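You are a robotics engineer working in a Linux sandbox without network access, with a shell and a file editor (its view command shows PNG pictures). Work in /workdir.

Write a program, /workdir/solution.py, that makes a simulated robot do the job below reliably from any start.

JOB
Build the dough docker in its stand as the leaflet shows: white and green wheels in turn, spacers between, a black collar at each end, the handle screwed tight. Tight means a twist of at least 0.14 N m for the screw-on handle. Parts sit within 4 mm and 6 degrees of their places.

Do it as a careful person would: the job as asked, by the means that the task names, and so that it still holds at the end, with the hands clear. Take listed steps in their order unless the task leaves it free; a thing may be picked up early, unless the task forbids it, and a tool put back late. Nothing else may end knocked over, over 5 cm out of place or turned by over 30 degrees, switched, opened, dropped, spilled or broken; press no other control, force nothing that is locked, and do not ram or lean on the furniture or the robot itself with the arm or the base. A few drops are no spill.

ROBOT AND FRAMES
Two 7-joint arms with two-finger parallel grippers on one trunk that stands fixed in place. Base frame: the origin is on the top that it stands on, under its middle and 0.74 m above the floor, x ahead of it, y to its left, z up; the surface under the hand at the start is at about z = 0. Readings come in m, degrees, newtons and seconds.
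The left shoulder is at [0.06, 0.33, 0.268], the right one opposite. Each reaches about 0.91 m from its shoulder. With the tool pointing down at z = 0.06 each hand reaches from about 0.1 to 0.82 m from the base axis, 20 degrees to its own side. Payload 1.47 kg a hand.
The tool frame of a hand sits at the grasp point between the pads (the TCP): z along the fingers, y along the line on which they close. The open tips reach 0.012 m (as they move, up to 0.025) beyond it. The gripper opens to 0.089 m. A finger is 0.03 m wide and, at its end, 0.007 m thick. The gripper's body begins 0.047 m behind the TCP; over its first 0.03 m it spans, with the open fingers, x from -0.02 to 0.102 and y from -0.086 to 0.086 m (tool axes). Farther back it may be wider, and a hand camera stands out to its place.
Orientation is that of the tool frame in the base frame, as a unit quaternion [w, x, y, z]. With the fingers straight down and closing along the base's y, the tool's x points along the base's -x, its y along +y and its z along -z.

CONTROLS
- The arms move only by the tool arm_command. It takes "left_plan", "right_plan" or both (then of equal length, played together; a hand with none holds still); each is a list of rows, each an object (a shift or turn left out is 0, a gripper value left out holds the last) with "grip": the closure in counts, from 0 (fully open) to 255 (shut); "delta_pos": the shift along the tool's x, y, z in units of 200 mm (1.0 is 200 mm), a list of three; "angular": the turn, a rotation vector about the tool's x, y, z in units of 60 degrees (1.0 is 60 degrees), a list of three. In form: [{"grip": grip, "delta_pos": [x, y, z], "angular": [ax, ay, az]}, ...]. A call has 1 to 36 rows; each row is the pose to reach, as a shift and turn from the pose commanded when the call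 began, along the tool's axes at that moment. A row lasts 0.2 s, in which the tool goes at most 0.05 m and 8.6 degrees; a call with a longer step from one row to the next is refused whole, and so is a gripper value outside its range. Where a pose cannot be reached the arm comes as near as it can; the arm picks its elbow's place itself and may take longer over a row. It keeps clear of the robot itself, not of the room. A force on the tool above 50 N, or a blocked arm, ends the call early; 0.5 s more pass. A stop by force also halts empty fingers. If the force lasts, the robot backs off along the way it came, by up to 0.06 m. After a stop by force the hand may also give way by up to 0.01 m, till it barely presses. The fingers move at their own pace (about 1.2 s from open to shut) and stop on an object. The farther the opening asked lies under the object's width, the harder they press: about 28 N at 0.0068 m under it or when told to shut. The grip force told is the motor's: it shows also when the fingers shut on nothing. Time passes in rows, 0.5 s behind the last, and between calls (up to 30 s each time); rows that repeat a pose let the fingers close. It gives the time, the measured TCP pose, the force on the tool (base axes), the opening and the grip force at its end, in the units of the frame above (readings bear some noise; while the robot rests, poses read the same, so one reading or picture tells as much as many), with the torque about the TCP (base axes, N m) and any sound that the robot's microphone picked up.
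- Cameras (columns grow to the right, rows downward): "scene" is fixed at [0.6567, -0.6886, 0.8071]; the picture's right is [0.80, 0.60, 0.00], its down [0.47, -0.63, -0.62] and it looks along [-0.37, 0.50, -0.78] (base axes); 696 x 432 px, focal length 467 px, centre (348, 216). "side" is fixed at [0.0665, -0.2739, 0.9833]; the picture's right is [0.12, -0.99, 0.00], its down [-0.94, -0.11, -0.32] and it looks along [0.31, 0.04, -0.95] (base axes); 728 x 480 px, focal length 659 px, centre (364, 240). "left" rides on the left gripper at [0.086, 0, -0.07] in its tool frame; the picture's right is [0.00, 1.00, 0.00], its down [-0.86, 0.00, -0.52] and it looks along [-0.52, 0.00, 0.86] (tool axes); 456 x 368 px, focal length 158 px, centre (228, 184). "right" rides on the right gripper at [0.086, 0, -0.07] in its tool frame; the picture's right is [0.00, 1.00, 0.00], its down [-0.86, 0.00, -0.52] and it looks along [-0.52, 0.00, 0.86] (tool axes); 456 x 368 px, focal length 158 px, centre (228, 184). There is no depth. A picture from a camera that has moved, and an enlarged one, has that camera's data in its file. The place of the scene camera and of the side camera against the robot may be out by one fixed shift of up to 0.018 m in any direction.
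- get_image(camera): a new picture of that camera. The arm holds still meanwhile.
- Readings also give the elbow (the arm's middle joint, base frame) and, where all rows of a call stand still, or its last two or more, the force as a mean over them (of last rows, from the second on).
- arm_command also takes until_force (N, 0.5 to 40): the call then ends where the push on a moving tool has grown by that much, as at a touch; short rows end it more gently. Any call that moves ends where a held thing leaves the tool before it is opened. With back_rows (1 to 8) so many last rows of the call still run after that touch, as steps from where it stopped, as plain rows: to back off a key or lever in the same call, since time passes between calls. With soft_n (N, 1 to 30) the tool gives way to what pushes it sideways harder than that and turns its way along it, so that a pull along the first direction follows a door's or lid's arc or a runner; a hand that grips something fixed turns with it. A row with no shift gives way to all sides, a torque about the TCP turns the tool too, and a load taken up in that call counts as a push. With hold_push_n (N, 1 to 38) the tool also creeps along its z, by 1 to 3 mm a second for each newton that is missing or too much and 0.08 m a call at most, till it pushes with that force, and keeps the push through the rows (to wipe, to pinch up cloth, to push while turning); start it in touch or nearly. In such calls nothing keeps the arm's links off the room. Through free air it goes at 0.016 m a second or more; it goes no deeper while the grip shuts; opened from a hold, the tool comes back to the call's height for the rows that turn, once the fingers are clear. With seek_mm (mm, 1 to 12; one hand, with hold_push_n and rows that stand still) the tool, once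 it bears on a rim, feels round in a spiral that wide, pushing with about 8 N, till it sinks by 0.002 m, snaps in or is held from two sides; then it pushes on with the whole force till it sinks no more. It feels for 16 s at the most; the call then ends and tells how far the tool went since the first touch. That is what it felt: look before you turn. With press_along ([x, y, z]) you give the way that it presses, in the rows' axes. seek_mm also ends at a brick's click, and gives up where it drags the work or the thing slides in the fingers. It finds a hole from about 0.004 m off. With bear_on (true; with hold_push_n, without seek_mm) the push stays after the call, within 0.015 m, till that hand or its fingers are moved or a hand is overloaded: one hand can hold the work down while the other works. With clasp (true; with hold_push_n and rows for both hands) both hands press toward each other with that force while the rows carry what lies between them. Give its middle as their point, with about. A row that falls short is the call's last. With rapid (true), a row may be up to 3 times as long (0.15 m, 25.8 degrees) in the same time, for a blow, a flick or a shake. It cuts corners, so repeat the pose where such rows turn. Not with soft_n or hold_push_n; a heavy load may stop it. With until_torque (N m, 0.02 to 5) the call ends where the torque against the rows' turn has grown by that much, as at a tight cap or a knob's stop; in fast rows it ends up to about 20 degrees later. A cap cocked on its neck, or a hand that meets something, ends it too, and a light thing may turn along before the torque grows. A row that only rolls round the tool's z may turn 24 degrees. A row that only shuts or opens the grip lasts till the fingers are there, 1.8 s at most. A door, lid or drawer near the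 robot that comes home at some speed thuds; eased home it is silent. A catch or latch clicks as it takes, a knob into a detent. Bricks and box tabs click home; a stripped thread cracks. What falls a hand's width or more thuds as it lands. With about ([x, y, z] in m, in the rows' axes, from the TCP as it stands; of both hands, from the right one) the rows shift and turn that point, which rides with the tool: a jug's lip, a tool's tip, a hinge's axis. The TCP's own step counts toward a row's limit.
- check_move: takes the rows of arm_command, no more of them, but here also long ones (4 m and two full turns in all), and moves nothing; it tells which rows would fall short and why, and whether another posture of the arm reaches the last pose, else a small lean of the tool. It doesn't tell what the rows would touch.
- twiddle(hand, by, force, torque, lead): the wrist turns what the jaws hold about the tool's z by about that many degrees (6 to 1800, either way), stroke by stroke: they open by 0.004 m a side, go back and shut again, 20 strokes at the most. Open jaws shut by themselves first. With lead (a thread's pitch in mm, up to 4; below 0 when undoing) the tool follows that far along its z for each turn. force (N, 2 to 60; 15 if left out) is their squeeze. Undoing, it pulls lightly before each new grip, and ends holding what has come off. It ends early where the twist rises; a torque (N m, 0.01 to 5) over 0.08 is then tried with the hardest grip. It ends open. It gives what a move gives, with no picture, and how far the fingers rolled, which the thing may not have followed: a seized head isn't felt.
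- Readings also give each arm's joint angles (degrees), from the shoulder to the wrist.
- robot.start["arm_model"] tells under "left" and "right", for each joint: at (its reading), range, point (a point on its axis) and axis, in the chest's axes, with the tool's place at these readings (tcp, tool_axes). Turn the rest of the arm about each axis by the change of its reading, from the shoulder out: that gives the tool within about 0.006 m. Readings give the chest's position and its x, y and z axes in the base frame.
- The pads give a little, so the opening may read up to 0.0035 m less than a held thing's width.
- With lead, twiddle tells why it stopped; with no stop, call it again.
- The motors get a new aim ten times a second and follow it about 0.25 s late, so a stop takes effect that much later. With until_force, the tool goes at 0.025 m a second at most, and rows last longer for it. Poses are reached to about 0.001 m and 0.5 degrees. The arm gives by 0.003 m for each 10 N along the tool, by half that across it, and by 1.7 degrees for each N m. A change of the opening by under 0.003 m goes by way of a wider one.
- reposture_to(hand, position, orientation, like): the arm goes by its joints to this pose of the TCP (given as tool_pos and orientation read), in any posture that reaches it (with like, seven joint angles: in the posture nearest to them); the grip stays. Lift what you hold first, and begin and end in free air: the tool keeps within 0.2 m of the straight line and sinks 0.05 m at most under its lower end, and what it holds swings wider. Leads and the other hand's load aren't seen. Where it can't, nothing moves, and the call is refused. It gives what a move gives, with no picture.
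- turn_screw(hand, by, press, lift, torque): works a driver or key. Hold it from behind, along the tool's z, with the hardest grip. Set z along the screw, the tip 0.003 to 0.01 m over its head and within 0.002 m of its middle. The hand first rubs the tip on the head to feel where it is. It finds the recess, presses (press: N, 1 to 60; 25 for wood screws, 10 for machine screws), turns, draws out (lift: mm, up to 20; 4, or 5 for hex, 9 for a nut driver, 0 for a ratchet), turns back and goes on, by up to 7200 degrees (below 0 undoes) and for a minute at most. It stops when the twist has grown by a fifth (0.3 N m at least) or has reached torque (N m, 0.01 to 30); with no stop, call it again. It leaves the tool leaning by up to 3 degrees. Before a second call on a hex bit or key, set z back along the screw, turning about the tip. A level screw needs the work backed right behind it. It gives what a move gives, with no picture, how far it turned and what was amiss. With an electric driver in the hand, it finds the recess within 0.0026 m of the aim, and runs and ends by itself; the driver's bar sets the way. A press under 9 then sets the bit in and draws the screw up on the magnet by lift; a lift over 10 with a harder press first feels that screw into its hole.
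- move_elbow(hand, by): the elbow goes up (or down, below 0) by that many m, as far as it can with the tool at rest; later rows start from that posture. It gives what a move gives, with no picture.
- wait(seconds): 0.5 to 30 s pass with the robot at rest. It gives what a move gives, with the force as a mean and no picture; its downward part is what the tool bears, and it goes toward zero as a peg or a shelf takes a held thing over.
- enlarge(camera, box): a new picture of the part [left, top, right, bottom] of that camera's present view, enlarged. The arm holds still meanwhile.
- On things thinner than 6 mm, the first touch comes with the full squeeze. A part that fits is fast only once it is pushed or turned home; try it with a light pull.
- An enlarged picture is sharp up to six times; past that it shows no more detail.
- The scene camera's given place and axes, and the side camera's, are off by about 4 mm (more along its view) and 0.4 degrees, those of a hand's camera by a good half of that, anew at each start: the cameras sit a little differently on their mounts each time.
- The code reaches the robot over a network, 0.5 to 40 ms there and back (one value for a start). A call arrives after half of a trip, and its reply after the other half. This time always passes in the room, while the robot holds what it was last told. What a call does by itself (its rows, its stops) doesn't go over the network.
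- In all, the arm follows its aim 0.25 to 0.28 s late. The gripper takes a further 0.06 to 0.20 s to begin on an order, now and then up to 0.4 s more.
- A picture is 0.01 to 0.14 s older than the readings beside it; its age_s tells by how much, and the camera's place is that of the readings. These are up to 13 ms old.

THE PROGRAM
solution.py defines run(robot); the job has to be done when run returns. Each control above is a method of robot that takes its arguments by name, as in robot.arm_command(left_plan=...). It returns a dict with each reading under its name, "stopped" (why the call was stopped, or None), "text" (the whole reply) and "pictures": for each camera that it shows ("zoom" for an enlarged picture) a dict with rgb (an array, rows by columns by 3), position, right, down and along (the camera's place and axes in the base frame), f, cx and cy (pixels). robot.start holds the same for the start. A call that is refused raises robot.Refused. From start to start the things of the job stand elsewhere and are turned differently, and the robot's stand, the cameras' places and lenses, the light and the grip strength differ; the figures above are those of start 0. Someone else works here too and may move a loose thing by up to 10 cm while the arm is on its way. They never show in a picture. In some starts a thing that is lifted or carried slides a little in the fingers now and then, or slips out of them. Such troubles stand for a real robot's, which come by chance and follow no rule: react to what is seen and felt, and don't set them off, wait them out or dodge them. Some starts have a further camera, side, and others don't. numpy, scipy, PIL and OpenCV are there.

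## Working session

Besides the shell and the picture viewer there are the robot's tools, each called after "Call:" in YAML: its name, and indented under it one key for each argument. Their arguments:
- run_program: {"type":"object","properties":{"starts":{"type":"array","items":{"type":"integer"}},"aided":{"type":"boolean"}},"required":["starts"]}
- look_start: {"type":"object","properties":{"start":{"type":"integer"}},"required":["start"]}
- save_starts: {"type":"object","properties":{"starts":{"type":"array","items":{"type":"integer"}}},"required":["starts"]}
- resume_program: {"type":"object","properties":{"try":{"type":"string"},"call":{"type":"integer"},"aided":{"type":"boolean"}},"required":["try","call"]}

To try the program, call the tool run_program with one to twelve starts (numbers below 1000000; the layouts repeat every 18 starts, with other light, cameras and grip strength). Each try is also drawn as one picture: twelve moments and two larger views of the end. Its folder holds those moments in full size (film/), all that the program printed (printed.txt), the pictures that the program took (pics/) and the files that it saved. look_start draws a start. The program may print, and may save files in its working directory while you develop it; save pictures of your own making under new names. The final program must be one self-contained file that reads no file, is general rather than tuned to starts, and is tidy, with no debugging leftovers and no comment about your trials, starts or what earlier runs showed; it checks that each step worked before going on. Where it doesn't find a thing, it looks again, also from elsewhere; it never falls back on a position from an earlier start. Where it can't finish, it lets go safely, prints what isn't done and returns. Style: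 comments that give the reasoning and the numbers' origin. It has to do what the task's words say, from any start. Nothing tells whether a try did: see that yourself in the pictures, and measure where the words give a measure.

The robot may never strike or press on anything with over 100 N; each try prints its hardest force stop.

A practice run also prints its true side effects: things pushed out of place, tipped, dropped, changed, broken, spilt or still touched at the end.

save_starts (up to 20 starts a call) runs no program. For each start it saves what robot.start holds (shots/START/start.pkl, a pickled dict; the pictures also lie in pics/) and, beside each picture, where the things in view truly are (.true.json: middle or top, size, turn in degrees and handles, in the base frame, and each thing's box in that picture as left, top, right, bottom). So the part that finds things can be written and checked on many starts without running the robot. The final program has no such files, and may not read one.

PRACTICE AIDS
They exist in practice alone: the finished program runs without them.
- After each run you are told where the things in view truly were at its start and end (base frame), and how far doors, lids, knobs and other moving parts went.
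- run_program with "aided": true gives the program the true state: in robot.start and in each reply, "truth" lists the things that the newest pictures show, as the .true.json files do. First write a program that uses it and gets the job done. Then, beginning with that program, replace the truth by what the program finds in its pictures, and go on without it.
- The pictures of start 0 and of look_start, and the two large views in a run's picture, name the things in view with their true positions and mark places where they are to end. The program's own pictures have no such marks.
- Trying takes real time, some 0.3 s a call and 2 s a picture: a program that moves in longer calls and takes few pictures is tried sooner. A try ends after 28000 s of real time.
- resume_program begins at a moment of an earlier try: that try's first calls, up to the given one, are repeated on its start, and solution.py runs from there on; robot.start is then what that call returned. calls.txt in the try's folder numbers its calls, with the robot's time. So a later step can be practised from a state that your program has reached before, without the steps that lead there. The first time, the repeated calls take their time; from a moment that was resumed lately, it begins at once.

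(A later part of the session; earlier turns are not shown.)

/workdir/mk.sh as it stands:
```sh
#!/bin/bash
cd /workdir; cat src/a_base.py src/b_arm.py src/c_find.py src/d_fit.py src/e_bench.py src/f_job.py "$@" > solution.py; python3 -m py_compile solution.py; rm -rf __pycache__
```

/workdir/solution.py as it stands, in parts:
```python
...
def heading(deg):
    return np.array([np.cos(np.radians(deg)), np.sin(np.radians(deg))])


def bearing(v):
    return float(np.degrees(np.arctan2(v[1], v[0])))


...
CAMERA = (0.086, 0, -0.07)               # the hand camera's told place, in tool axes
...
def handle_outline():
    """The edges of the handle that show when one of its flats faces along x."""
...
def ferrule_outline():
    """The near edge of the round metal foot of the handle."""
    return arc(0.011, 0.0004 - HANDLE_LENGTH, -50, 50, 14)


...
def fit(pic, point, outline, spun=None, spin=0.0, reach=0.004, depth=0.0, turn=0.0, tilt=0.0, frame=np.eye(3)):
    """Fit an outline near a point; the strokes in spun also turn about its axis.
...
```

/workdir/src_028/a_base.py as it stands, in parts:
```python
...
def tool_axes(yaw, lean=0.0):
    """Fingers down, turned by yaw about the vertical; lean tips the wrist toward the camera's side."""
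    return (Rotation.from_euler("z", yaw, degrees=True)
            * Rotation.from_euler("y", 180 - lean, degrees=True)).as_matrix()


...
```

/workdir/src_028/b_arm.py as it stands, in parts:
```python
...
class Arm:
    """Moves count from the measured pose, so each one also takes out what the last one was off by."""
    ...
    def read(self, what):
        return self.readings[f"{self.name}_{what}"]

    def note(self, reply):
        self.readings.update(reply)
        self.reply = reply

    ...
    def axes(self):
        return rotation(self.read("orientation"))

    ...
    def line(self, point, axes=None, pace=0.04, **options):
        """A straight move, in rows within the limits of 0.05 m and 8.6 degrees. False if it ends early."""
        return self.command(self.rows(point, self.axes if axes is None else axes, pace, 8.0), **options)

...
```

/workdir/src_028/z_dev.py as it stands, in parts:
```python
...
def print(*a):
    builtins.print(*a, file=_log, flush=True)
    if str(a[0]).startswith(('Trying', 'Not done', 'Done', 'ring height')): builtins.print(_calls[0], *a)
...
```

Call:
run_program:
  starts: [171,172,173,174,175,176,177,178,179]

```text
start 171: the program ran to its end; ended at 595 s after 477 calls; force stops 0; side effects: none; picture: runs/028_start171/film.png
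truly, at the start (base frame, m): end collar middle [0.11, -0.035, 0.025], turned -151.0 degrees; fine pin wheel middle [0.504, 0.171, 0.025], turned -136.0 degrees; spacer middle [0.161, -0.007, 0.025], turned -137.0 degrees; coarse pin wheel middle [0.318, -0.104, 0.025], turned -130.0 degrees; spacer middle [0.212, 0.021, 0.025], turned -123.0 degrees; fine pin wheel middle [0.434, 0.12, 0.025], turned -108.0 degrees; spacer middle [0.263, 0.049, 0.025], turned -109.0 degrees; coarse pin wheel middle [0.2, -0.069, 0.025], turned -102.0 degrees; spacer middle [0.412, 0.302, 0.025], turned -87.0 degrees; fine pin wheel middle [0.452, 0.241, 0.025], turned -80.0 degrees; spacer middle [0.365, 0.268, 0.025], turned -73.0 degrees; coarse pin wheel middle [0.276, -0.027, 0.025], turned -74.0 degrees; spacer middle [0.318, 0.233, 0.025], turned -59.0 degrees; fine pin wheel middle [0.382, 0.189, 0.025], turned -52.0 degrees; end collar middle [0.458, 0.337, 0.025], turned -45.0 degrees; screw-on handle middle [0.242, -0.146, 0.058], turned -151.0 degrees
truly, at the end (base frame, m): end collar middle [0.304, 0.12, 0.218], turned -152.0 degrees; fine pin wheel middle [0.304, 0.12, 0.208], turned -140.0 degrees; spacer middle [0.304, 0.12, 0.179], turned -144.0 degrees; coarse pin wheel middle [0.304, 0.12, 0.189], turned -104.0 degrees; spacer middle [0.304, 0.12, 0.142], turned -133.0 degrees; fine pin wheel middle [0.304, 0.12, 0.132], turned -95.0 degrees; spacer middle [0.304, 0.12, 0.123], turned -107.0 degrees; coarse pin wheel middle [0.304, 0.121, 0.151], turned -105.0 degrees; spacer middle [0.304, 0.121, 0.198], turned -89.0 degrees; fine pin wheel middle [0.304, 0.12, 0.17], turned -73.0 degrees; spacer middle [0.304, 0.12, 0.161], turned -83.0 degrees; coarse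 pin wheel middle [0.304, 0.12, 0.114], turned -68.0 degrees; spacer middle [0.304, 0.121, 0.104], turned -55.0 degrees; fine pin wheel middle [0.304, 0.12, 0.095], turned -74.0 degrees; end collar middle [0.304, 0.12, 0.085], turned -48.0 degrees; screw-on handle middle [0.304, 0.12, 0.264], turned -134.0 degrees
Done: the docker is built and its handle is tight.

start 172: the program ran to its end; ended at 619 s after 480 calls; force stops 0; side effects: none; picture: runs/028_start172/film.png
truly, at the start (base frame, m): end collar middle [0.137, -0.013, 0.025], turned -143.0 degrees; fine pin wheel middle [0.596, 0.167, 0.025], turned -132.0 degrees; spacer middle [0.184, 0.022, 0.025], turned -129.0 degrees; coarse pin wheel middle [0.352, -0.053, 0.025], turned -122.0 degrees; spacer middle [0.23, 0.056, 0.025], turned -115.0 degrees; fine pin wheel middle [0.53, 0.111, 0.025], turned -104.0 degrees; spacer middle [0.277, 0.091, 0.025], turned -101.0 degrees; coarse pin wheel middle [0.23, -0.035, 0.025], turned -94.0 degrees; spacer middle [0.495, 0.291, 0.025], turned -83.0 degrees; fine pin wheel middle [0.54, 0.233, 0.025], turned -76.0 degrees; spacer middle [0.451, 0.254, 0.025], turned -69.0 degrees; coarse pin wheel middle [0.3, 0.017, 0.025], turned -66.0 degrees; spacer middle [0.407, 0.216, 0.025], turned -55.0 degrees; fine pin wheel middle [0.473, 0.177, 0.025], turned -48.0 degrees; end collar middle [0.539, 0.329, 0.025], turned -41.0 degrees; screw-on handle middle [0.282, -0.104, 0.058], turned -143.0 degrees
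truly, at the end (base frame, m): end collar middle [0.34, 0.155, 0.085], turned -151.0 degrees; fine pin wheel middle [0.34, 0.155, 0.208], turned -138.0 degrees; spacer middle [0.34, 0.155, 0.179], turned -128.0 degrees; coarse pin wheel middle [0.34, 0.155, 0.151], turned -139.0 degrees; spacer middle [0.339, 0.156, 0.142], turned -129.0 degrees; fine pin wheel middle [0.339, 0.155, 0.132], turned -96.0 degrees; spacer middle [0.339, 0.155, 0.123], turned -101.0 degrees; coarse pin wheel middle [0.339, 0.155, 0.189], turned -67.0 degrees; spacer middle [0.34, 0.155, 0.198], turned -89.0 degrees; fine pin wheel middle [0.34, 0.156, 0.17], turned -71.0 degrees; spacer middle [0.34, 0.156, 0.161], turned -64.0 degrees; coarse pin wheel middle [0.339, 0.155, 0.114], turned -65.0 degrees; spacer middle [0.339, 0.155, 0.104], turned -59.0 degrees; fine pin wheel middle [0.339, 0.155, 0.095], turned -69.0 degrees; end collar middle [0.34, 0.155, 0.218], turned -42.0 degrees; screw-on handle middle [0.339, 0.156, 0.264], turned -125.0 degrees
Done: the docker is built and its handle is tight.

start 173: the program ran to its end; ended at 600 s after 468 calls; force stops 0; side effects: none; picture: runs/028_start173/film.png
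truly, at the start (base frame, m): end collar middle [0.135, -0.072, 0.025], turned -124.0 degrees; fine pin wheel middle [0.568, 0.27, 0.025], turned -132.0 degrees; spacer middle [0.168, -0.024, 0.025], turned -110.0 degrees; coarse pin wheel middle [0.351, -0.039, 0.025], turned -103.0 degrees; spacer middle [0.2, 0.024, 0.025], turned -96.0 degrees; fine pin wheel middle [0.502, 0.212, 0.025], turned -104.0 degrees; spacer middle [0.233, 0.072, 0.025], turned -82.0 degrees; coarse pin wheel middle [0.23, -0.062, 0.025], turned -75.0 degrees; spacer middle [0.465, 0.392, 0.025], turned -83.0 degrees; fine pin wheel middle [0.51, 0.335, 0.025], turned -76.0 degrees; spacer middle [0.421, 0.354, 0.025], turned -69.0 degrees; coarse pin wheel middle [0.279, 0.01, 0.025], turned -47.0 degrees; spacer middle [0.378, 0.316, 0.025], turned -55.0 degrees; fine pin wheel middle [0.445, 0.278, 0.025], turned -48.0 degrees; end collar middle [0.508, 0.431, 0.025], turned -41.0 degrees; screw-on handle middle [0.302, -0.111, 0.058], turned -124.0 degrees
truly, at the end (base frame, m): end collar middle [0.339, 0.156, 0.085], turned -123.0 degrees; fine pin wheel middle [0.339, 0.155, 0.208], turned -144.0 degrees; spacer middle [0.339, 0.155, 0.179], turned -114.0 degrees; coarse pin wheel middle [0.339, 0.155, 0.151], turned -99.0 degrees; spacer middle [0.34, 0.155, 0.142], turned -102.0 degrees; fine pin wheel middle [0.339, 0.156, 0.132], turned -122.0 degrees; spacer middle [0.339, 0.156, 0.104], turned -81.0 degrees; coarse pin wheel middle [0.339, 0.155, 0.189], turned -66.0 degrees; spacer middle [0.339, 0.155, 0.198], turned -86.0 degrees; fine pin wheel middle [0.339, 0.155, 0.17], turned -95.0 degrees; spacer middle [0.339, 0.155, 0.161], turned -66.0 degrees; coarse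 pin wheel middle [0.339, 0.156, 0.114], turned -64.0 degrees; spacer middle [0.339, 0.156, 0.123], turned -56.0 degrees; fine pin wheel middle [0.339, 0.156, 0.095], turned -43.0 degrees; end collar middle [0.339, 0.155, 0.218], turned -50.0 degrees; screw-on handle middle [0.339, 0.156, 0.264], turned -126.0 degrees
Done: the docker is built and its handle is tight.

start 174: the program ran to its end; ended at 579 s after 456 calls; force stops 0; side effects: none; picture: runs/028_start174/film.png
truly, at the start (base frame, m): end collar middle [0.446, -0.449, 0.025], turned -74.0 degrees; fine pin wheel middle [0.229, 0.019, 0.025], turned -35.0 degrees; spacer middle [0.431, -0.393, 0.025], turned -60.0 degrees; coarse pin wheel middle [0.561, -0.262, 0.025], turned -53.0 degrees; spacer middle [0.415, -0.337, 0.025], turned -46.0 degrees; fine pin wheel middle [0.294, -0.04, 0.025], turned -7.0 degrees; spacer middle [0.4, -0.281, 0.025], turned -32.0 degrees; coarse pin wheel middle [0.5, -0.369, 0.025], turned -25.0 degrees; spacer middle [0.119, -0.097, 0.025], turned 14.0 degrees; fine pin wheel middle [0.171, -0.046, 0.025], turned 21.0 degrees; spacer middle [0.161, -0.136, 0.025], turned 28.0 degrees; coarse pin wheel middle [0.477, -0.286, 0.025], turned 3.0 degrees; spacer middle [0.204, -0.175, 0.025], turned 42.0 degrees; fine pin wheel middle [0.235, -0.104, 0.025], turned 49.0 degrees; end collar middle [0.076, -0.058, 0.025], turned 56.0 degrees; screw-on handle middle [0.584, -0.346, 0.058], turned -74.0 degrees
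truly, at the end (base frame, m): end collar middle [0.339, -0.226, 0.085], turned -71.0 degrees; fine pin wheel middle [0.339, -0.226, 0.208], turned -46.0 degrees; spacer middle [0.339, -0.226, 0.161], turned -66.0 degrees; coarse pin wheel middle [0.339, -0.226, 0.189], turned -49.0 degrees; spacer middle [0.339, -0.226, 0.123], turned -34.0 degrees; fine pin wheel middle [0.34, -0.226, 0.132], turned -5.0 degrees; spacer middle [0.339, -0.226, 0.104], turned -2.0 degrees; coarse pin wheel middle [0.34, -0.226, 0.151], turned -14.0 degrees; spacer middle [0.339, -0.226, 0.198], turned 7.0 degrees; fine pin wheel middle [0.34, -0.226, 0.17], turned 14.0 degrees; spacer middle [0.339, -0.226, 0.179], turned 19.0 degrees; coarse pin wheel middle [0.34, -0.226, 0.114], turned -8.0 degrees; spacer middle [0.34, -0.226, 0.142], turned 52.0 degrees; fine pin wheel middle [0.339, -0.226, 0.095], turned 49.0 degrees; end collar middle [0.339, -0.226, 0.218], turned 52.0 degrees; screw-on handle middle [0.34, -0.226, 0.264], turned -73.0 degrees
Done: the docker is built and its handle is tight.

start 175: the program ran to its end; ended at 587 s after 468 calls; force stops 0; side effects: none; picture: runs/028_start175/film.png
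truly, at the start (base frame, m): end collar middle [0.518, -0.478, 0.025], turned -25.0 degrees; fine pin wheel middle [0.247, -0.054, 0.025], turned -53.0 degrees; spacer middle [0.466, -0.453, 0.025], turned -11.0 degrees; coarse pin wheel middle [0.45, -0.27, 0.025], turned -4.0 degrees; spacer middle [0.413, -0.429, 0.025], turned 3.0 degrees; fine pin wheel middle [0.29, -0.13, 0.025], turned -25.0 degrees; spacer middle [0.36, -0.405, 0.025], turned 17.0 degrees; coarse pin wheel middle [0.493, -0.385, 0.025], turned 24.0 degrees; spacer middle [0.106, -0.131, 0.025], turned -4.0 degrees; fine pin wheel middle [0.171, -0.098, 0.025], turned 3.0 degrees; spacer middle [0.135, -0.181, 0.025], turned 10.0 degrees; coarse pin wheel middle [0.414, -0.349, 0.025], turned 52.0 degrees; spacer middle [0.164, -0.231, 0.025], turned 24.0 degrees; fine pin wheel middle [0.215, -0.173, 0.025], turned 31.0 degrees; end collar middle [0.077, -0.081, 0.025], turned 38.0 degrees; screw-on handle middle [0.529, -0.306, 0.058], turned -25.0 degrees
truly, at the end (base frame, m): end collar middle [0.339, -0.226, 0.218], turned -25.0 degrees; fine pin wheel middle [0.34, -0.226, 0.17], turned -50.0 degrees; spacer middle [0.339, -0.226, 0.179], turned -17.0 degrees; coarse pin wheel middle [0.34, -0.227, 0.114], turned -52.0 degrees; spacer middle [0.339, -0.226, 0.161], turned 6.0 degrees; fine pin wheel middle [0.34, -0.226, 0.095], turned -28.0 degrees; spacer middle [0.339, -0.227, 0.123], turned 27.0 degrees; coarse pin wheel middle [0.34, -0.226, 0.189], turned 57.0 degrees; spacer middle [0.34, -0.226, 0.198], turned -10.0 degrees; fine pin wheel middle [0.339, -0.226, 0.208], turned -6.0 degrees; spacer middle [0.34, -0.226, 0.142], turned 3.0 degrees; coarse pin wheel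 middle [0.339, -0.226, 0.151], turned 59.0 degrees; spacer middle [0.339, -0.226, 0.104], turned 28.0 degrees; fine pin wheel middle [0.34, -0.226, 0.132], turned 18.0 degrees; end collar middle [0.339, -0.226, 0.085], turned 44.0 degrees; screw-on handle middle [0.339, -0.226, 0.264], turned 17.0 degrees
Done: the docker is built and its handle is tight.

start 176: the program ran to its end; ended at 611 s after 510 calls; force stops 0; side effects: none; picture: runs/028_start176/film.png
truly, at the start (base frame, m): end collar middle [0.13, -0.031, 0.025], turned -143.0 degrees; fine pin wheel middle [0.448, 0.307, 0.025], turned -128.0 degrees; spacer middle [0.176, 0.004, 0.025], turned -129.0 degrees; coarse pin wheel middle [0.345, -0.068, 0.025], turned -122.0 degrees; spacer middle [0.222, 0.039, 0.025], turned -115.0 degrees; fine pin wheel middle [0.386, 0.246, 0.025], turned -100.0 degrees; spacer middle [0.269, 0.074, 0.025], turned -101.0 degrees; coarse pin wheel middle [0.223, -0.052, 0.025], turned -94.0 degrees; spacer middle [0.338, 0.423, 0.025], turned -79.0 degrees; fine pin wheel middle [0.387, 0.369, 0.025], turned -72.0 degrees; spacer middle [0.297, 0.382, 0.025], turned -65.0 degrees; coarse pin wheel middle [0.293, 0.001, 0.025], turned -66.0 degrees; spacer middle [0.256, 0.342, 0.025], turned -51.0 degrees; fine pin wheel middle [0.325, 0.307, 0.025], turned -44.0 degrees; end collar middle [0.379, 0.464, 0.025], turned -37.0 degrees; screw-on handle middle [0.276, -0.121, 0.058], turned -143.0 degrees
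truly, at the end (base frame, m): end collar middle [0.34, 0.156, 0.085], turned -143.0 degrees; fine pin wheel middle [0.339, 0.156, 0.17], turned -138.0 degrees; spacer middle [0.34, 0.156, 0.161], turned -126.0 degrees; coarse pin wheel middle [0.339, 0.156, 0.151], turned -104.0 degrees; spacer middle [0.34, 0.156, 0.123], turned -85.0 degrees; fine pin wheel middle [0.339, 0.156, 0.095], turned -93.0 degrees; spacer middle [0.34, 0.155, 0.104], turned -90.0 degrees; coarse pin wheel middle [0.339, 0.156, 0.189], turned -67.0 degrees; spacer middle [0.339, 0.156, 0.198], turned -93.0 degrees; fine pin wheel middle [0.339, 0.156, 0.208], turned -70.0 degrees; spacer middle [0.339, 0.156, 0.179], turned -64.0 degrees; coarse pin wheel middle [0.339, 0.155, 0.114], turned -66.0 degrees; spacer middle [0.339, 0.155, 0.142], turned -52.0 degrees; fine pin wheel middle [0.339, 0.156, 0.132], turned -49.0 degrees; end collar middle [0.339, 0.156, 0.218], turned -37.0 degrees; screw-on handle middle [0.349, 0.062, 0.017], turned 105.0 degrees
Trying again: the handle sits askew in the hand.
Trying again: the handle landed on the axle's rim.
Trying again: the handle landed on the axle's rim.
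Trying again: the handle is not seen on the axle.
Trying again: the handle is not seen on the axle.
Trying again: the handle is not seen on the axle.
Trying again: the handle is not seen on the axle.
Trying again: the handle is not seen on the axle.
Trying again: the handle is not seen on the axle.
Trying again: the handle is not seen on the axle.
Trying again: the handle is not seen on the axle.
Trying again: the handle is not seen on the axle.
Trying again: the handle is not seen on the axle.
Trying again: the handle is not seen on the axle.
Not done: the handle could not be fitted. Still to be fitted: handle.

start 177: the program ran to its end; ended at 566 s after 458 calls; force stops 0; side effects: none; picture: runs/028_start177/film.png
truly, at the start (base frame, m): end collar middle [0.416, -0.497, 0.025], turned -71.0 degrees; fine pin wheel middle [0.196, -0.065, 0.025], turned -26.0 degrees; spacer middle [0.397, -0.442, 0.025], turned -57.0 degrees; coarse pin wheel middle [0.519, -0.305, 0.025], turned -50.0 degrees; spacer middle [0.378, -0.387, 0.025], turned -43.0 degrees; fine pin wheel middle [0.269, -0.113, 0.025], turned 2.0 degrees; spacer middle [0.36, -0.333, 0.025], turned -29.0 degrees; coarse pin wheel middle [0.465, -0.415, 0.025], turned -22.0 degrees; spacer middle [0.105, -0.196, 0.025], turned 23.0 degrees; fine pin wheel middle [0.148, -0.137, 0.025], turned 30.0 degrees; spacer middle [0.153, -0.228, 0.025], turned 37.0 degrees; coarse pin wheel middle [0.437, -0.333, 0.025], turned 6.0 degrees; spacer middle [0.201, -0.26, 0.025], turned 51.0 degrees; fine pin wheel middle [0.221, -0.185, 0.025], turned 58.0 degrees; end collar middle [0.056, -0.164, 0.025], turned 65.0 degrees; screw-on handle middle [0.547, -0.387, 0.058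], turned -71.0 degrees
truly, at the end (base frame, m): end collar middle [0.339, -0.226, 0.085], turned -85.0 degrees; fine pin wheel middle [0.339, -0.226, 0.208], turned -27.0 degrees; spacer middle [0.34, -0.226, 0.179], turned -59.0 degrees; coarse pin wheel middle [0.339, -0.227, 0.151], turned -48.0 degrees; spacer middle [0.339, -0.226, 0.142], turned -31.0 degrees; fine pin wheel middle [0.339, -0.226, 0.132], turned -4.0 degrees; spacer middle [0.339, -0.226, 0.123], turned -5.0 degrees; coarse pin wheel middle [0.339, -0.226, 0.189], turned -15.0 degrees; spacer middle [0.339, -0.226, 0.198], turned 21.0 degrees; fine pin wheel middle [0.34, -0.226, 0.17], turned 17.0 degrees; spacer middle [0.34, -0.226, 0.161], turned 27.0 degrees; coarse pin wheel middle [0.34, -0.226, 0.114], turned -14.0 degrees; spacer middle [0.339, -0.226, 0.104], turned 28.0 degrees; fine pin wheel middle [0.34, -0.227, 0.095], turned 73.0 degrees; end collar middle [0.339, -0.226, 0.218], turned 56.0 degrees; screw-on handle middle [0.339, -0.226, 0.264], turned -73.0 degrees
Done: the docker is built and its handle is tight.

start 178: the program ran to its end; ended at 578 s after 465 calls; force stops 0; side effects: none; picture: runs/028_start178/film.png
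truly, at the start (base frame, m): end collar middle [0.441, -0.549, 0.025], turned -27.0 degrees; fine pin wheel middle [0.235, -0.02, 0.025], turned -37.0 degrees; spacer middle [0.389, -0.523, 0.025], turned -13.0 degrees; coarse pin wheel middle [0.38, -0.339, 0.025], turned -6.0 degrees; spacer middle [0.338, -0.497, 0.025], turned 1.0 degrees; fine pin wheel middle [0.297, -0.081, 0.025], turned -9.0 degrees; spacer middle [0.286, -0.471, 0.025], turned 15.0 degrees; coarse pin wheel middle [0.419, -0.456, 0.025], turned 22.0 degrees; spacer middle [0.121, -0.132, 0.025], turned 12.0 degrees; fine pin wheel middle [0.174, -0.083, 0.025], turned 19.0 degrees; spacer middle [0.162, -0.173, 0.025], turned 26.0 degrees; coarse pin wheel middle [0.341, -0.417, 0.025], turned 50.0 degrees; spacer middle [0.204, -0.213, 0.025], turned 40.0 degrees; fine pin wheel middle [0.237, -0.143, 0.025], turned 47.0 degrees; end collar middle [0.079, -0.092, 0.025], turned 54.0 degrees; screw-on handle middle [0.458, -0.378, 0.058], turned -27.0 degrees
truly, at the end (base frame, m): end collar middle [0.34, -0.226, 0.218], turned -29.0 degrees; fine pin wheel middle [0.34, -0.226, 0.208], turned -49.0 degrees; spacer middle [0.34, -0.226, 0.198], turned -1.0 degrees; coarse pin wheel middle [0.339, -0.226, 0.114], turned -8.0 degrees; spacer middle [0.34, -0.226, 0.179], turned -1.0 degrees; fine pin wheel middle [0.34, -0.226, 0.132], turned -4.0 degrees; spacer middle [0.339, -0.226, 0.161], turned 5.0 degrees; coarse pin wheel middle [0.34, -0.226, 0.189], turned 58.0 degrees; spacer middle [0.339, -0.226, 0.142], turned 6.0 degrees; fine pin wheel middle [0.339, -0.226, 0.17], turned 19.0 degrees; spacer middle [0.339, -0.226, 0.123], turned 27.0 degrees; coarse pin wheel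 middle [0.34, -0.226, 0.151], turned 60.0 degrees; spacer middle [0.339, -0.226, 0.104], turned 47.0 degrees; fine pin wheel middle [0.34, -0.226, 0.095], turned 41.0 degrees; end collar middle [0.34, -0.226, 0.085], turned 67.0 degrees; screw-on handle middle [0.339, -0.226, 0.264], turned 17.0 degrees
Done: the docker is built and its handle is tight.

start 179: the program ran to its end; ended at 614 s after 490 calls; force stops 0; side effects: none; picture: runs/028_start179/film.png
truly, at the start (base frame, m): end collar middle [0.174, -0.02, 0.025], turned -81.0 degrees; fine pin wheel middle [0.369, 0.495, 0.025], turned -89.0 degrees; spacer middle [0.165, 0.037, 0.025], turned -67.0 degrees; coarse pin wheel middle [0.309, 0.152, 0.025], turned -60.0 degrees; spacer middle [0.156, 0.094, 0.025], turned -53.0 degrees; fine pin wheel middle [0.36, 0.409, 0.025], turned -61.0 degrees; spacer middle [0.147, 0.152, 0.025], turned -39.0 degrees; coarse pin wheel middle [0.237, 0.052, 0.025], turned -32.0 degrees; spacer middle [0.21, 0.516, 0.025], turned -40.0 degrees; fine pin wheel middle [0.282, 0.504, 0.025], turned -33.0 degrees; spacer middle [0.204, 0.458, 0.025], turned -26.0 degrees; coarse pin wheel middle [0.223, 0.138, 0.025], turned -4.0 degrees; spacer middle [0.198, 0.401, 0.025], turned -12.0 degrees; fine pin wheel middle [0.273, 0.418, 0.025], turned -5.0 degrees; end collar middle [0.216, 0.574, 0.025], turned 2.0 degrees; screw-on handle middle [0.323, 0.066, 0.058], turned -81.0 degrees
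truly, at the end (base frame, m): end collar middle [0.331, 0.25, 0.085], turned -89.0 degrees; fine pin wheel middle [0.33, 0.25, 0.208], turned -87.0 degrees; spacer middle [0.33, 0.25, 0.179], turned -79.0 degrees; coarse pin wheel middle [0.33, 0.25, 0.114], turned -127.0 degrees; spacer middle [0.33, 0.25, 0.142], turned -45.0 degrees; fine pin wheel middle [0.33, 0.25, 0.095], turned -69.0 degrees; spacer middle [0.33, 0.25, 0.123], turned 1.0 degrees; coarse pin wheel middle [0.33, 0.25, 0.189], turned -21.0 degrees; spacer middle [0.33, 0.25, 0.198], turned -2.0 degrees; fine pin wheel middle [0.33, 0.25, 0.17], turned -47.0 degrees; spacer middle [0.33, 0.25, 0.161], turned -39.0 degrees; coarse pin wheel middle [0.33, 0.25, 0.151], turned 16.0 degrees; spacer middle [0.329, 0.25, 0.104], turned 26.0 degrees; fine pin wheel middle [0.33, 0.25, 0.132], turned 2.0 degrees; end collar middle [0.33, 0.25, 0.218], turned 1.0 degrees; screw-on handle middle [0.33, 0.25, 0.264], turned -110.0 degrees
Done: the docker is built and its handle is tight.
```

```bash
cd /workdir; ls runs/028_start176 runs/028_start176/film; ls runs/028_start176/pics | tail -70 | tr '\n' ' '; echo; sed -n '365,425p' runs/028_start176/calls.txt | cut -c1-220; cat tmp/mont.py
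```

```text
runs/028_start176:
calls.txt
film
film.png
pics
printed.txt
solution.py

runs/028_start176/film:
00_0s.png
01_26s.png
02_62s.png
03_84s.png
04_119s.png
05_148s.png
06_209s.png
07_258s.png
08_358s.png
09_443s.png
10_579s.png
11_611s.png
495_zoom.json 495_zoom.png 497_zoom.json 497_zoom.png 499_zoom.json 499_zoom.png 500_zoom.json 500_zoom.png 502_zoom.json 502_zoom.png 505_zoom.json 505_zoom.png 507_zoom.json 507_zoom.png 508_zoom.json 508_zoom.png 510_zoom.json 510_zoom.png 512_zoom.json 512_zoom.png 514_zoom.json 514_zoom.png 515_zoom.json 515_zoom.png 517_zoom.json 517_zoom.png 519_zoom.json 519_zoom.png 521_zoom.json 521_zoom.png 522_zoom.json 522_zoom.png 524_zoom.json 524_zoom.png 526_zoom.json 526_zoom.png 528_zoom.json 528_zoom.png 530_zoom.json 530_zoom.png 533_zoom.json 533_zoom.png 535_zoom.json 535_zoom.png 537_zoom.json 537_zoom.png 538_zoom.json 538_zoom.png 540_zoom.json 540_zoom.png 542_zoom.json 542_zoom.png 544_zoom.json 544_zoom.png 545_zoom.json 545_zoom.png 547_zoom.json 547_zoom.png 549_zoom.json 549_zoom.png 551_zoom.json 551_zoom.png 552_zoom.json 552_zoom.png 554_zoom.json 554_zoom.png 556_zoom.json 556_zoom.png 559_zoom.json 559_zoom.png 
365 440.4 s arm_command
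366 443.2 s arm_command
367 443.3 s enlarge
368 444.2 s arm_command
369 446.2 s arm_command
370 446.9 s arm_command
371 447.7 s arm_command
372 449.0 s arm_command
373 450.0 s arm_command
374 451.9 s arm_command
375 453.9 s reposture_to
376 453.9 s enlarge
377 455.4 s arm_command
378 456.1 s arm_command
379 456.9 s arm_command
380 457.6 s arm_command
381 459.2 s arm_command
382 460.3 s arm_command
383 461.1 s arm_command
384 461.8 s arm_command
385 461.8 s enlarge
386 463.1 s arm_command
387 463.1 s enlarge
388 464.1 s arm_command
389 466.0 s reposture_to
390 467.0 s arm_command
391 467.0 s enlarge
392 469.3 s reposture_to
393 469.4 s check_move
394 470.9 s arm_command
395 471.8 s arm_command
396 471.8 s enlarge
397 472.8 s arm_command
398 475.3 s arm_command
399 476.7 s arm_command
400 477.6 s arm_command
401 479.4 s arm_command
402 480.8 s reposture_to
403 480.8 s enlarge
404 489.0 s reposture_to
405 489.0 s enlarge
406 490.9 s reposture_to
407 490.9 s enlarge
408 492.9 s reposture_to
409 492.9 s enlarge
410 494.9 s reposture_to
411 494.9 s enlarge
412 496.6 s arm_command
413 497.3 s arm_command
414 498.1 s arm_command
415 498.8 s arm_command
416 499.6 s arm_command
417 500.8 s arm_command
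418 501.5 s arm_command
419 502.3 s reposture_to
420 502.3 s enlarge
421 503.8 s arm_command
422 504.6 s arm_command
423 506.1 s arm_command
424 506.9 s arm_command
425 507.6 s reposture_to
import sys,numpy as np
from PIL import Image, ImageDraw
out=sys.argv[1]; n=int(sys.argv[2]); fs=sys.argv[3:]
ims=[Image.open(f).convert('RGB') for f in fs]
W=max(i.width for i in ims);H=max(i.height for i in ims)
M=Image.new('RGB',(W*n,H*((len(ims)+n-1)//n)))
for k,i in enumerate(ims):
    ImageDraw.Draw(i).text((2,2),fs[k].split('/')[-1],fill=(255,0,0))
    M.paste(i,(k%n*W,k//n*H))
M.save(out)
```

View /workdir/runs/028_start176/film.png

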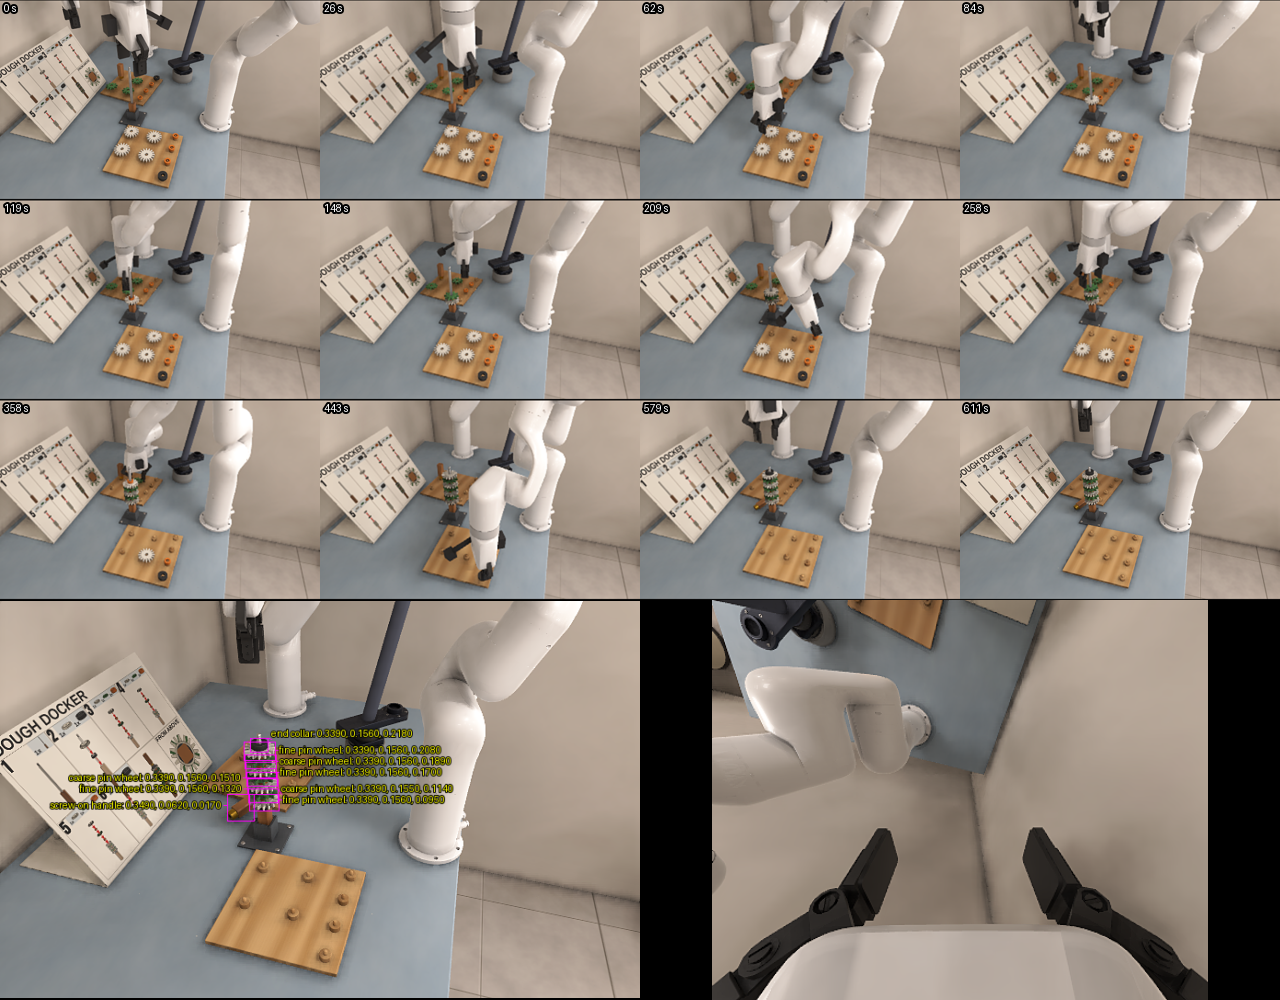

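```bash
cd /workdir; sed -n '425,445p' runs/028_start176/calls.txt | tr '\n' ';'; echo; ls runs/028_start176/pics/*.png | sed 's/.*\///' | awk -F_ '$1>=420 && $1<=490' | tr '\n' ' '; grep -n enlarge runs/028_start176/calls.txt | awk '{print NR": "$0}' | sed -n '80,98p'; ls runs/028_start176/pics/*.png | grep -v "/000" | sed -n '80,98p'
```

```text
425 507.6 s reposture_to;426 507.7 s enlarge;427 509.5 s arm_command;428 510.2 s arm_command;429 512.2 s arm_command;430 515.9 s arm_command;431 517.1 s arm_command;432 518.0 s arm_command;433 519.4 s reposture_to;434 519.4 s enlarge;435 522.9 s reposture_to;436 522.9 s enlarge;437 525.1 s reposture_to;438 525.1 s enlarge;439 525.5 s enlarge;440 527.6 s reposture_to;441 527.7 s enlarge;442 531.0 s reposture_to;443 531.0 s enlarge;444 533.3 s reposture_to;445 533.3 s enlarge;
420_zoom.png 429_zoom.png 431_zoom.png 436_zoom.png 441_zoom.png 448_zoom.png 450_zoom.png 452_zoom.png 455_zoom.png 457_zoom.png 466_zoom.png 472_zoom.png 481_zoom.png 483_zoom.png 485_zoom.png 486_zoom.png 488_zoom.png 490_zoom.png 80: 376:376 453.9 s enlarge
81: 385:385 461.8 s enlarge
82: 387:387 463.1 s enlarge
83: 391:391 467.0 s enlarge
84: 396:396 471.8 s enlarge
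85: 403:403 480.8 s enlarge
86: 405:405 489.0 s enlarge
87: 407:407 490.9 s enlarge
88: 409:409 492.9 s enlarge
89: 411:411 494.9 s enlarge
90: 420:420 502.3 s enlarge
91: 426:426 507.7 s enlarge
92: 434:434 519.4 s enlarge
93: 436:436 522.9 s enlarge
94: 438:438 525.1 s enlarge
95: 439:439 525.5 s enlarge
96: 441:441 527.7 s enlarge
97: 443:443 531.0 s enlarge
98: 445:445 533.3 s enlarge
runs/028_start176/pics/420_zoom.png
runs/028_start176/pics/429_zoom.png
runs/028_start176/pics/431_zoom.png
runs/028_start176/pics/436_zoom.png
runs/028_start176/pics/441_zoom.png
runs/028_start176/pics/448_zoom.png
runs/028_start176/pics/450_zoom.png
runs/028_start176/pics/452_zoom.png
runs/028_start176/pics/455_zoom.png
runs/028_start176/pics/457_zoom.png
runs/028_start176/pics/466_zoom.png
runs/028_start176/pics/472_zoom.png
runs/028_start176/pics/481_zoom.png
runs/028_start176/pics/483_zoom.png
runs/028_start176/pics/485_zoom.png
runs/028_start176/pics/486_zoom.png
runs/028_start176/pics/488_zoom.png
runs/028_start176/pics/490_zoom.png
runs/028_start176/pics/492_zoom.png
```

```bash
cd /workdir; P=runs/028_start176/pics; python3 tmp/mont.py tmp/m.png 3 $P/441_zoom.png $P/448_zoom.png $P/450_zoom.png $P/452_zoom.png $P/455_zoom.png $P/457_zoom.png $P/466_zoom.png $P/472_zoom.png $P/481_zoom.png; python3 -c "
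from PIL import Image; i=Image.open('tmp/m.png'); print(i.size)"; cat $P/448_zoom.json
```

```text
(1368, 1104)
{"position": [0.4109, 0.1124, 0.3914], "right": [-0.5284, -0.849, 0.0019], "down": [-0.7288, 0.4547, 0.5119], "along": [-0.4355, 0.2692, -0.859], "f": 377.3, "cx": 234.0, "cy": 75.4, "age_s": 0.048}
```

View /workdir/tmp/m.png

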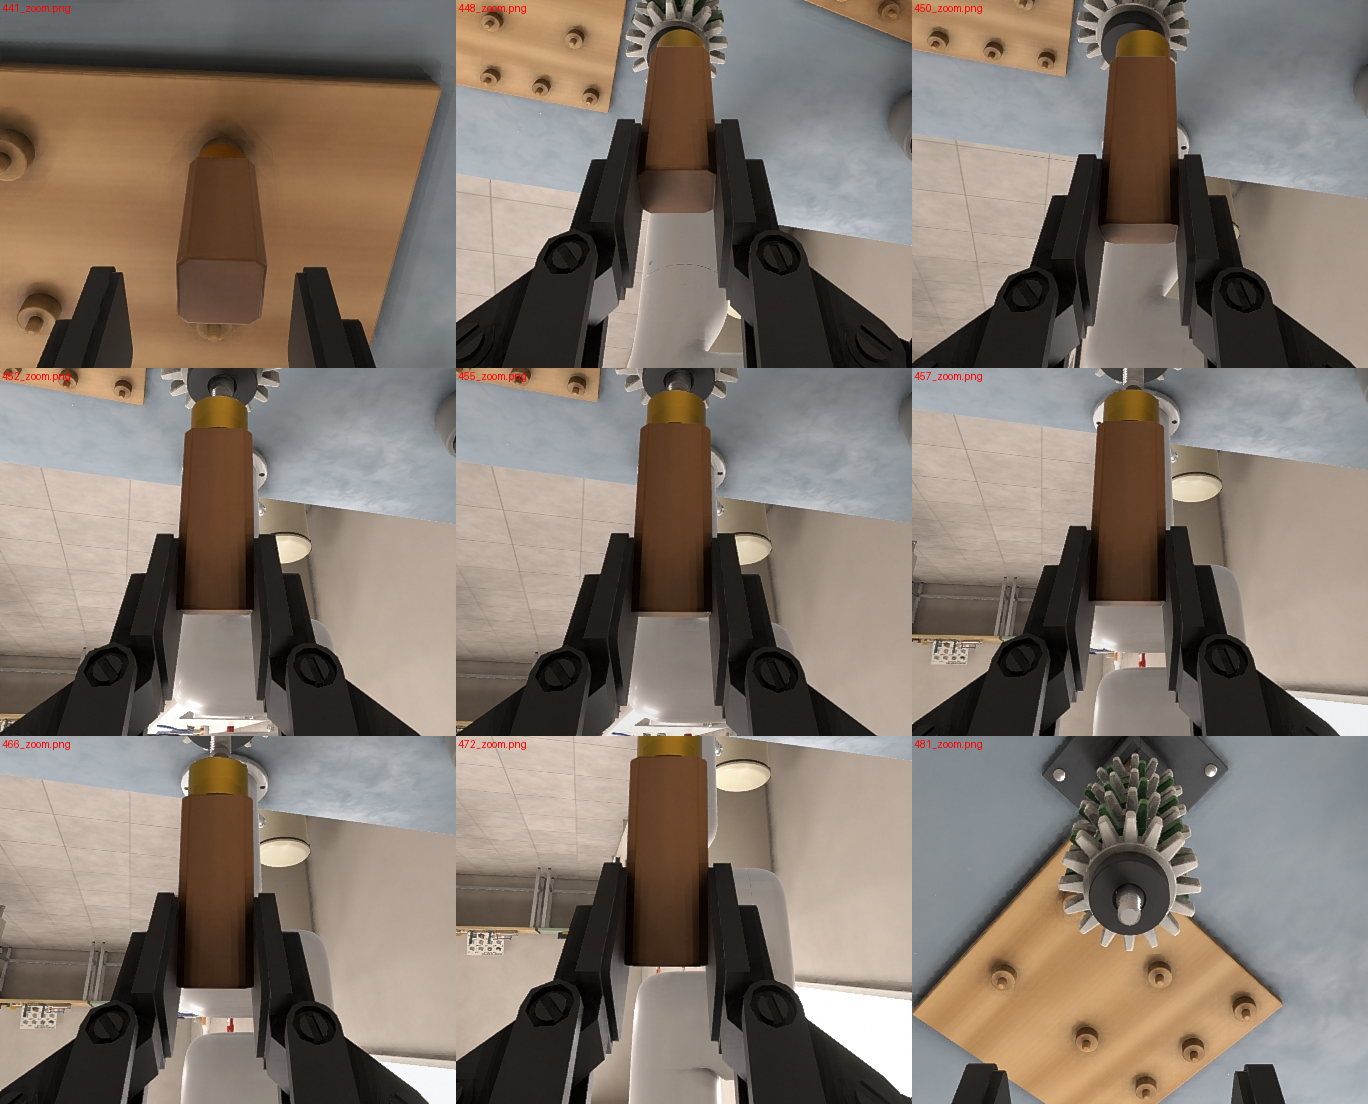

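```bash
cd /workdir; cat > tmp/t50.py <<'EOF'
import sys,json,numpy as np
sys.path.insert(0,'/workdir'); sys.dont_write_bytecode=True
from solution import *
from PIL import Image
np.set_printoptions(precision=4,suppress=True,linewidth=200)
def load(run,n):
    f=f'/workdir/runs/{run}/pics/{n}_zoom'
    p={k:(np.array(v) if isinstance(v,list) else v) for k,v in json.load(open(f+'.json')).items()}
    p['rgb']=np.array(Image.open(f+'.png').convert('RGB')); p['cast']=np.zeros(2)
    y=p['right']; z=0.856*p['along']-0.517*p['down']; x=np.cross(y,z); A=np.stack([x,y,z],1)
    return p,p['position']-A@CAMERA,A
if __name__=='__main__':
  for n in (448,450,452,455,457,466,472):
    p,tcp,A=load('028_start176',n); yaw=bearing(A[:,1])-90; lean=np.degrees(np.arcsin(-A[2,0]))
    out=[]
    for t0 in range(-10,61,10):
        # handle pose in tool axes: pivot at z=+0.005
        F=Rotation.from_euler('z',yaw,degrees=True).as_matrix()@Rotation.from_euler('y',-lean-t0,degrees=True).as_matrix()
        top=tcp+F[:,2]*0.02
        r=fit(p,top,ferrule_outline(),handle_outline(),180,0.008,0.012,0,8,frame=F)
        out.append((r[3],r))
    s,r=max(out,key=lambda o:o[0]); ax=A.T@r[2]
    print(n,'tcp',tcp,'lean %.1f'%lean,'score %.2f'%s,'top(tool)',A.T@(r[0]-tcp)*1000,'tilt in hand %.1f'%np.degrees(np.arctan2(ax[0],-ax[2])),'world tilt %.1f'%np.degrees(np.arcsin(r[2][:2]@heading(yaw))),'foot',r[0]-0.075*r[2])
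EOF
python3 tmp/t50.py
```

```text
448 tcp [0.3382 0.1575 0.3209] lean -0.3 score 0.38 top(tool) [  9.6254  -3.0173 -17.4085] tilt in hand -7.2 world tilt 7.5 foot [0.3562 0.1499 0.264 ]
450 tcp [0.3356 0.1571 0.3216] lean 13.1 score 0.37 top(tool) [  5.6988  -3.8312 -13.3328] tilt in hand 47.2 world tilt -60.3 foot [0.2896 0.1902 0.2961]
452 tcp [0.3351 0.1604 0.3202] lean 23.0 score 0.45 top(tool) [  5.7598  -3.8322 -15.8549] tilt in hand 48.8 world tilt -71.8 foot [0.2864 0.1952 0.3092]
455 tcp [0.3376 0.1589 0.3206] lean 22.9 score 0.45 top(tool) [  3.6497  -4.292  -13.9002] tilt in hand 48.8 world tilt -71.7 foot [0.2869 0.1956 0.3085]
457 tcp [0.3372 0.159  0.3203] lean 31.8 score 0.43 top(tool) [-6.1404 -2.612  -5.3006] tilt in hand 48.8 world tilt -80.6 foot [0.2737 0.2016 0.3158]
466 tcp [0.3372 0.1589 0.3202] lean 32.1 score 0.37 top(tool) [  0.5838  -3.8319 -12.7625] tilt in hand -0.4 world tilt -31.7 foot [0.312  0.1791 0.2669]
472 tcp [0.346  0.1546 0.3205] lean 38.9 score 0.36 top(tool) [  0.4221  -3.8738 -12.577 ] tilt in hand -1.2 world tilt -37.7 foot [0.316  0.1778 0.2707]
```

```bash
cd /workdir; cat src/y_probe.py; ls runs/028_start172/pics/*.png | grep -v "/000" | sed -n '83,87p'; grep enlarge runs/028_start172/calls.txt | sed -n '83,87p'; grep -h -A3 "look_in_hand .* handle\|carry_to_axle .* handle" runs/0*/log.txt | grep fit | awk '{for(i=1;i<=NF;i++) if($i=="tilt") print $(i+1)}' | sort -n | uniq -c | tr '\n' ';'
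```

```text
def run(robot):
    robot = _Robot(robot)
    job = _load(robot, pickle.load(open('/workdir/runs/020_start130/state_285.pkl', 'rb')))
    part = Part('spacer', np.array([0.171, -0.307, 0.029]))
    right, left = job.arms
    right.open_to(part.opening)
    def probe(arm, leans, rolls):
        for lean in leans:
            out = []
            for roll in rolls:
                axes = tool_axes(arm.azimuth(part.top) + roll, lean); tcp = part.grasp(axes)
                cl = job.bench.clearance(arm, [tcp, at(tcp, HOVER_Z)], [axes] * 2, part.opening, job.bench.parts[[p.kind for p in job.bench.parts].index('spacer')])
                if not arm.postures([at(tcp, HOVER_Z)], [axes])[2][0]: continue
                if not arm.reposture(at(tcp, HOVER_Z), axes): out.append('%d:refused(%.1f)' % (roll, cl[1])); continue
                t = robot.check_move(**{arm.name + '_plan': arm.rows(tcp, axes, 0.02, 30)})['text']
                import re
                m = re.search(r'\(row (\d+): ([^;]*); short', t)
                out.append('%d:%s(%.1f)' % (roll, 'OK' if 'fall short' not in t else 'r' + m.group(1) + m.group(2)[-5:] + ('+' if 'another posture' in t else ''), cl[0]))
            builtins.print(arm.name, lean, ' '.join(out))
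    probe(right, (0, 10, 20, 30, 40), range(120, 241, 20))
    probe(right, (-30, -40, -50, -60), list(range(30, 106, 15)) + list(range(255, 331, 15)))
runs/028_start172/pics/438_zoom.png
runs/028_start172/pics/443_zoom.png
runs/028_start172/pics/452_zoom.png
runs/028_start172/pics/458_zoom.png
runs/028_start172/pics/529_zoom.png
393 483.4 s enlarge
398 488.3 s enlarge
406 499.0 s enlarge
412 508.6 s enlarge
479 617.7 s enlarge
     29 0.0;     21 0.8;      4 1.2;     19 2.0;      1 10.0;
```

```bash
cd /workdir; cat > src/y_probe.py <<'EOF'

def bare_arm(robot):
    rd = dict(robot.start)
    name = 'left' if rd['left_finger_force'] > 5 else 'right'
    arm = Arm.__new__(Arm); arm.robot, arm.name, arm.readings, arm.reply = robot, name, rd, {}
    pic = robot.get_image(camera=name)['pictures'][name]
    arm.lens = {"f": pic["f"], "cx": pic["cx"], "cy": pic["cy"], "size": pic["rgb"].shape[1::-1]}
    arm.camera_shift = np.zeros(3); arm.cast = np.zeros(2)
    return arm
def run(robot):
    np.set_printoptions(precision=1, suppress=True)
    arm = bare_arm(robot)
    def see(tag):
        r = robot.enlarge(camera=arm.name, box=[150, 120, 306, 300])
        t = [x for x in r.get('truth', []) if 'handle' in str(x.get('name', x))]
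        m = np.array(t[0]['middle']) if t else None
        print(tag, 'lean %.1f' % arm.lean, 'w', arm.read('opening'), 'F', arm.read('finger_force'), None if m is None else arm.axes.T @ (m - arm.pos) * 1000, t[0].get('size') if t else '')
    see('lifted')
    arm.note(robot.wait(seconds=4)); see('waited')
    p, yaw = arm.pos, arm.yaw
    arm.line(p, tool_axes(yaw, 15)); see('lean+')
    arm.note(robot.wait(seconds=4)); see('waited')
    arm.line(p, tool_axes(yaw, 0)); see('back')
    arm.line(p, tool_axes(yaw, -15)); see('lean-')
    arm.note(robot.wait(seconds=4)); see('waited')
    arm.line(p, tool_axes(yaw, 0)); see('back')
EOF
./mk.sh src/y_probe.py
```

```text
(no output)
```

Call:
resume_program:
  try: "028_start176"
  call: 401
  aided: true

```text
start 176: the program crashed; ended at 479 s after 2 calls; force stops 0; side effects: docker handle is still touched; picture: runs/029_start176/film.png
truly, at the start (base frame, m): end collar middle [0.13, -0.031, 0.025], turned -143.0 degrees; fine pin wheel middle [0.448, 0.307, 0.025], turned -128.0 degrees; spacer middle [0.176, 0.004, 0.025], turned -129.0 degrees; coarse pin wheel middle [0.345, -0.068, 0.025], turned -122.0 degrees; spacer middle [0.222, 0.039, 0.025], turned -115.0 degrees; fine pin wheel middle [0.386, 0.246, 0.025], turned -100.0 degrees; spacer middle [0.269, 0.074, 0.025], turned -101.0 degrees; coarse pin wheel middle [0.223, -0.052, 0.025], turned -94.0 degrees; spacer middle [0.338, 0.423, 0.025], turned -79.0 degrees; fine pin wheel middle [0.387, 0.369, 0.025], turned -72.0 degrees; spacer middle [0.297, 0.382, 0.025], turned -65.0 degrees; coarse pin wheel middle [0.293, 0.001, 0.025], turned -66.0 degrees; spacer middle [0.256, 0.342, 0.025], turned -51.0 degrees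; fine pin wheel middle [0.325, 0.307, 0.025], turned -44.0 degrees; end collar middle [0.379, 0.464, 0.025], turned -37.0 degrees; screw-on handle middle [0.276, -0.121, 0.058], turned -143.0 degrees
truly, at the end (base frame, m): end collar middle [0.34, 0.156, 0.085], turned -143.0 degrees; fine pin wheel middle [0.34, 0.156, 0.17], turned -139.0 degrees; spacer middle [0.34, 0.156, 0.161], turned -126.0 degrees; coarse pin wheel middle [0.34, 0.156, 0.151], turned -104.0 degrees; spacer middle [0.34, 0.156, 0.123], turned -85.0 degrees; fine pin wheel middle [0.339, 0.156, 0.095], turned -93.0 degrees; spacer middle [0.34, 0.155, 0.104], turned -90.0 degrees; coarse pin wheel middle [0.34, 0.156, 0.189], turned -67.0 degrees; spacer middle [0.34, 0.156, 0.198], turned -93.0 degrees; fine pin wheel middle [0.34, 0.156, 0.208], turned -70.0 degrees; spacer middle [0.339, 0.155, 0.179], turned -65.0 degrees; coarse pin wheel middle [0.339, 0.155, 0.114], turned -66.0 degrees; spacer middle [0.339, 0.155, 0.142], turned -52.0 degrees; fine pin wheel middle [0.34, 0.156, 0.132], turned -49.0 degrees; end collar middle [0.339, 0.155, 0.218], turned -35.0 degrees; screw-on handle middle [0.278, -0.123, 0.274], turned -143.0 degrees
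Traceback (most recent call last):
  File "solution.py", line 1257, in run
    see('lifted')
    ~~~^^^^^^^^^^
  File "solution.py", line 1255, in see
    m = np.array(t[0]['middle']) if t else None
                 ~~~~^^^^^^^^^^
KeyError: 'middle'
```

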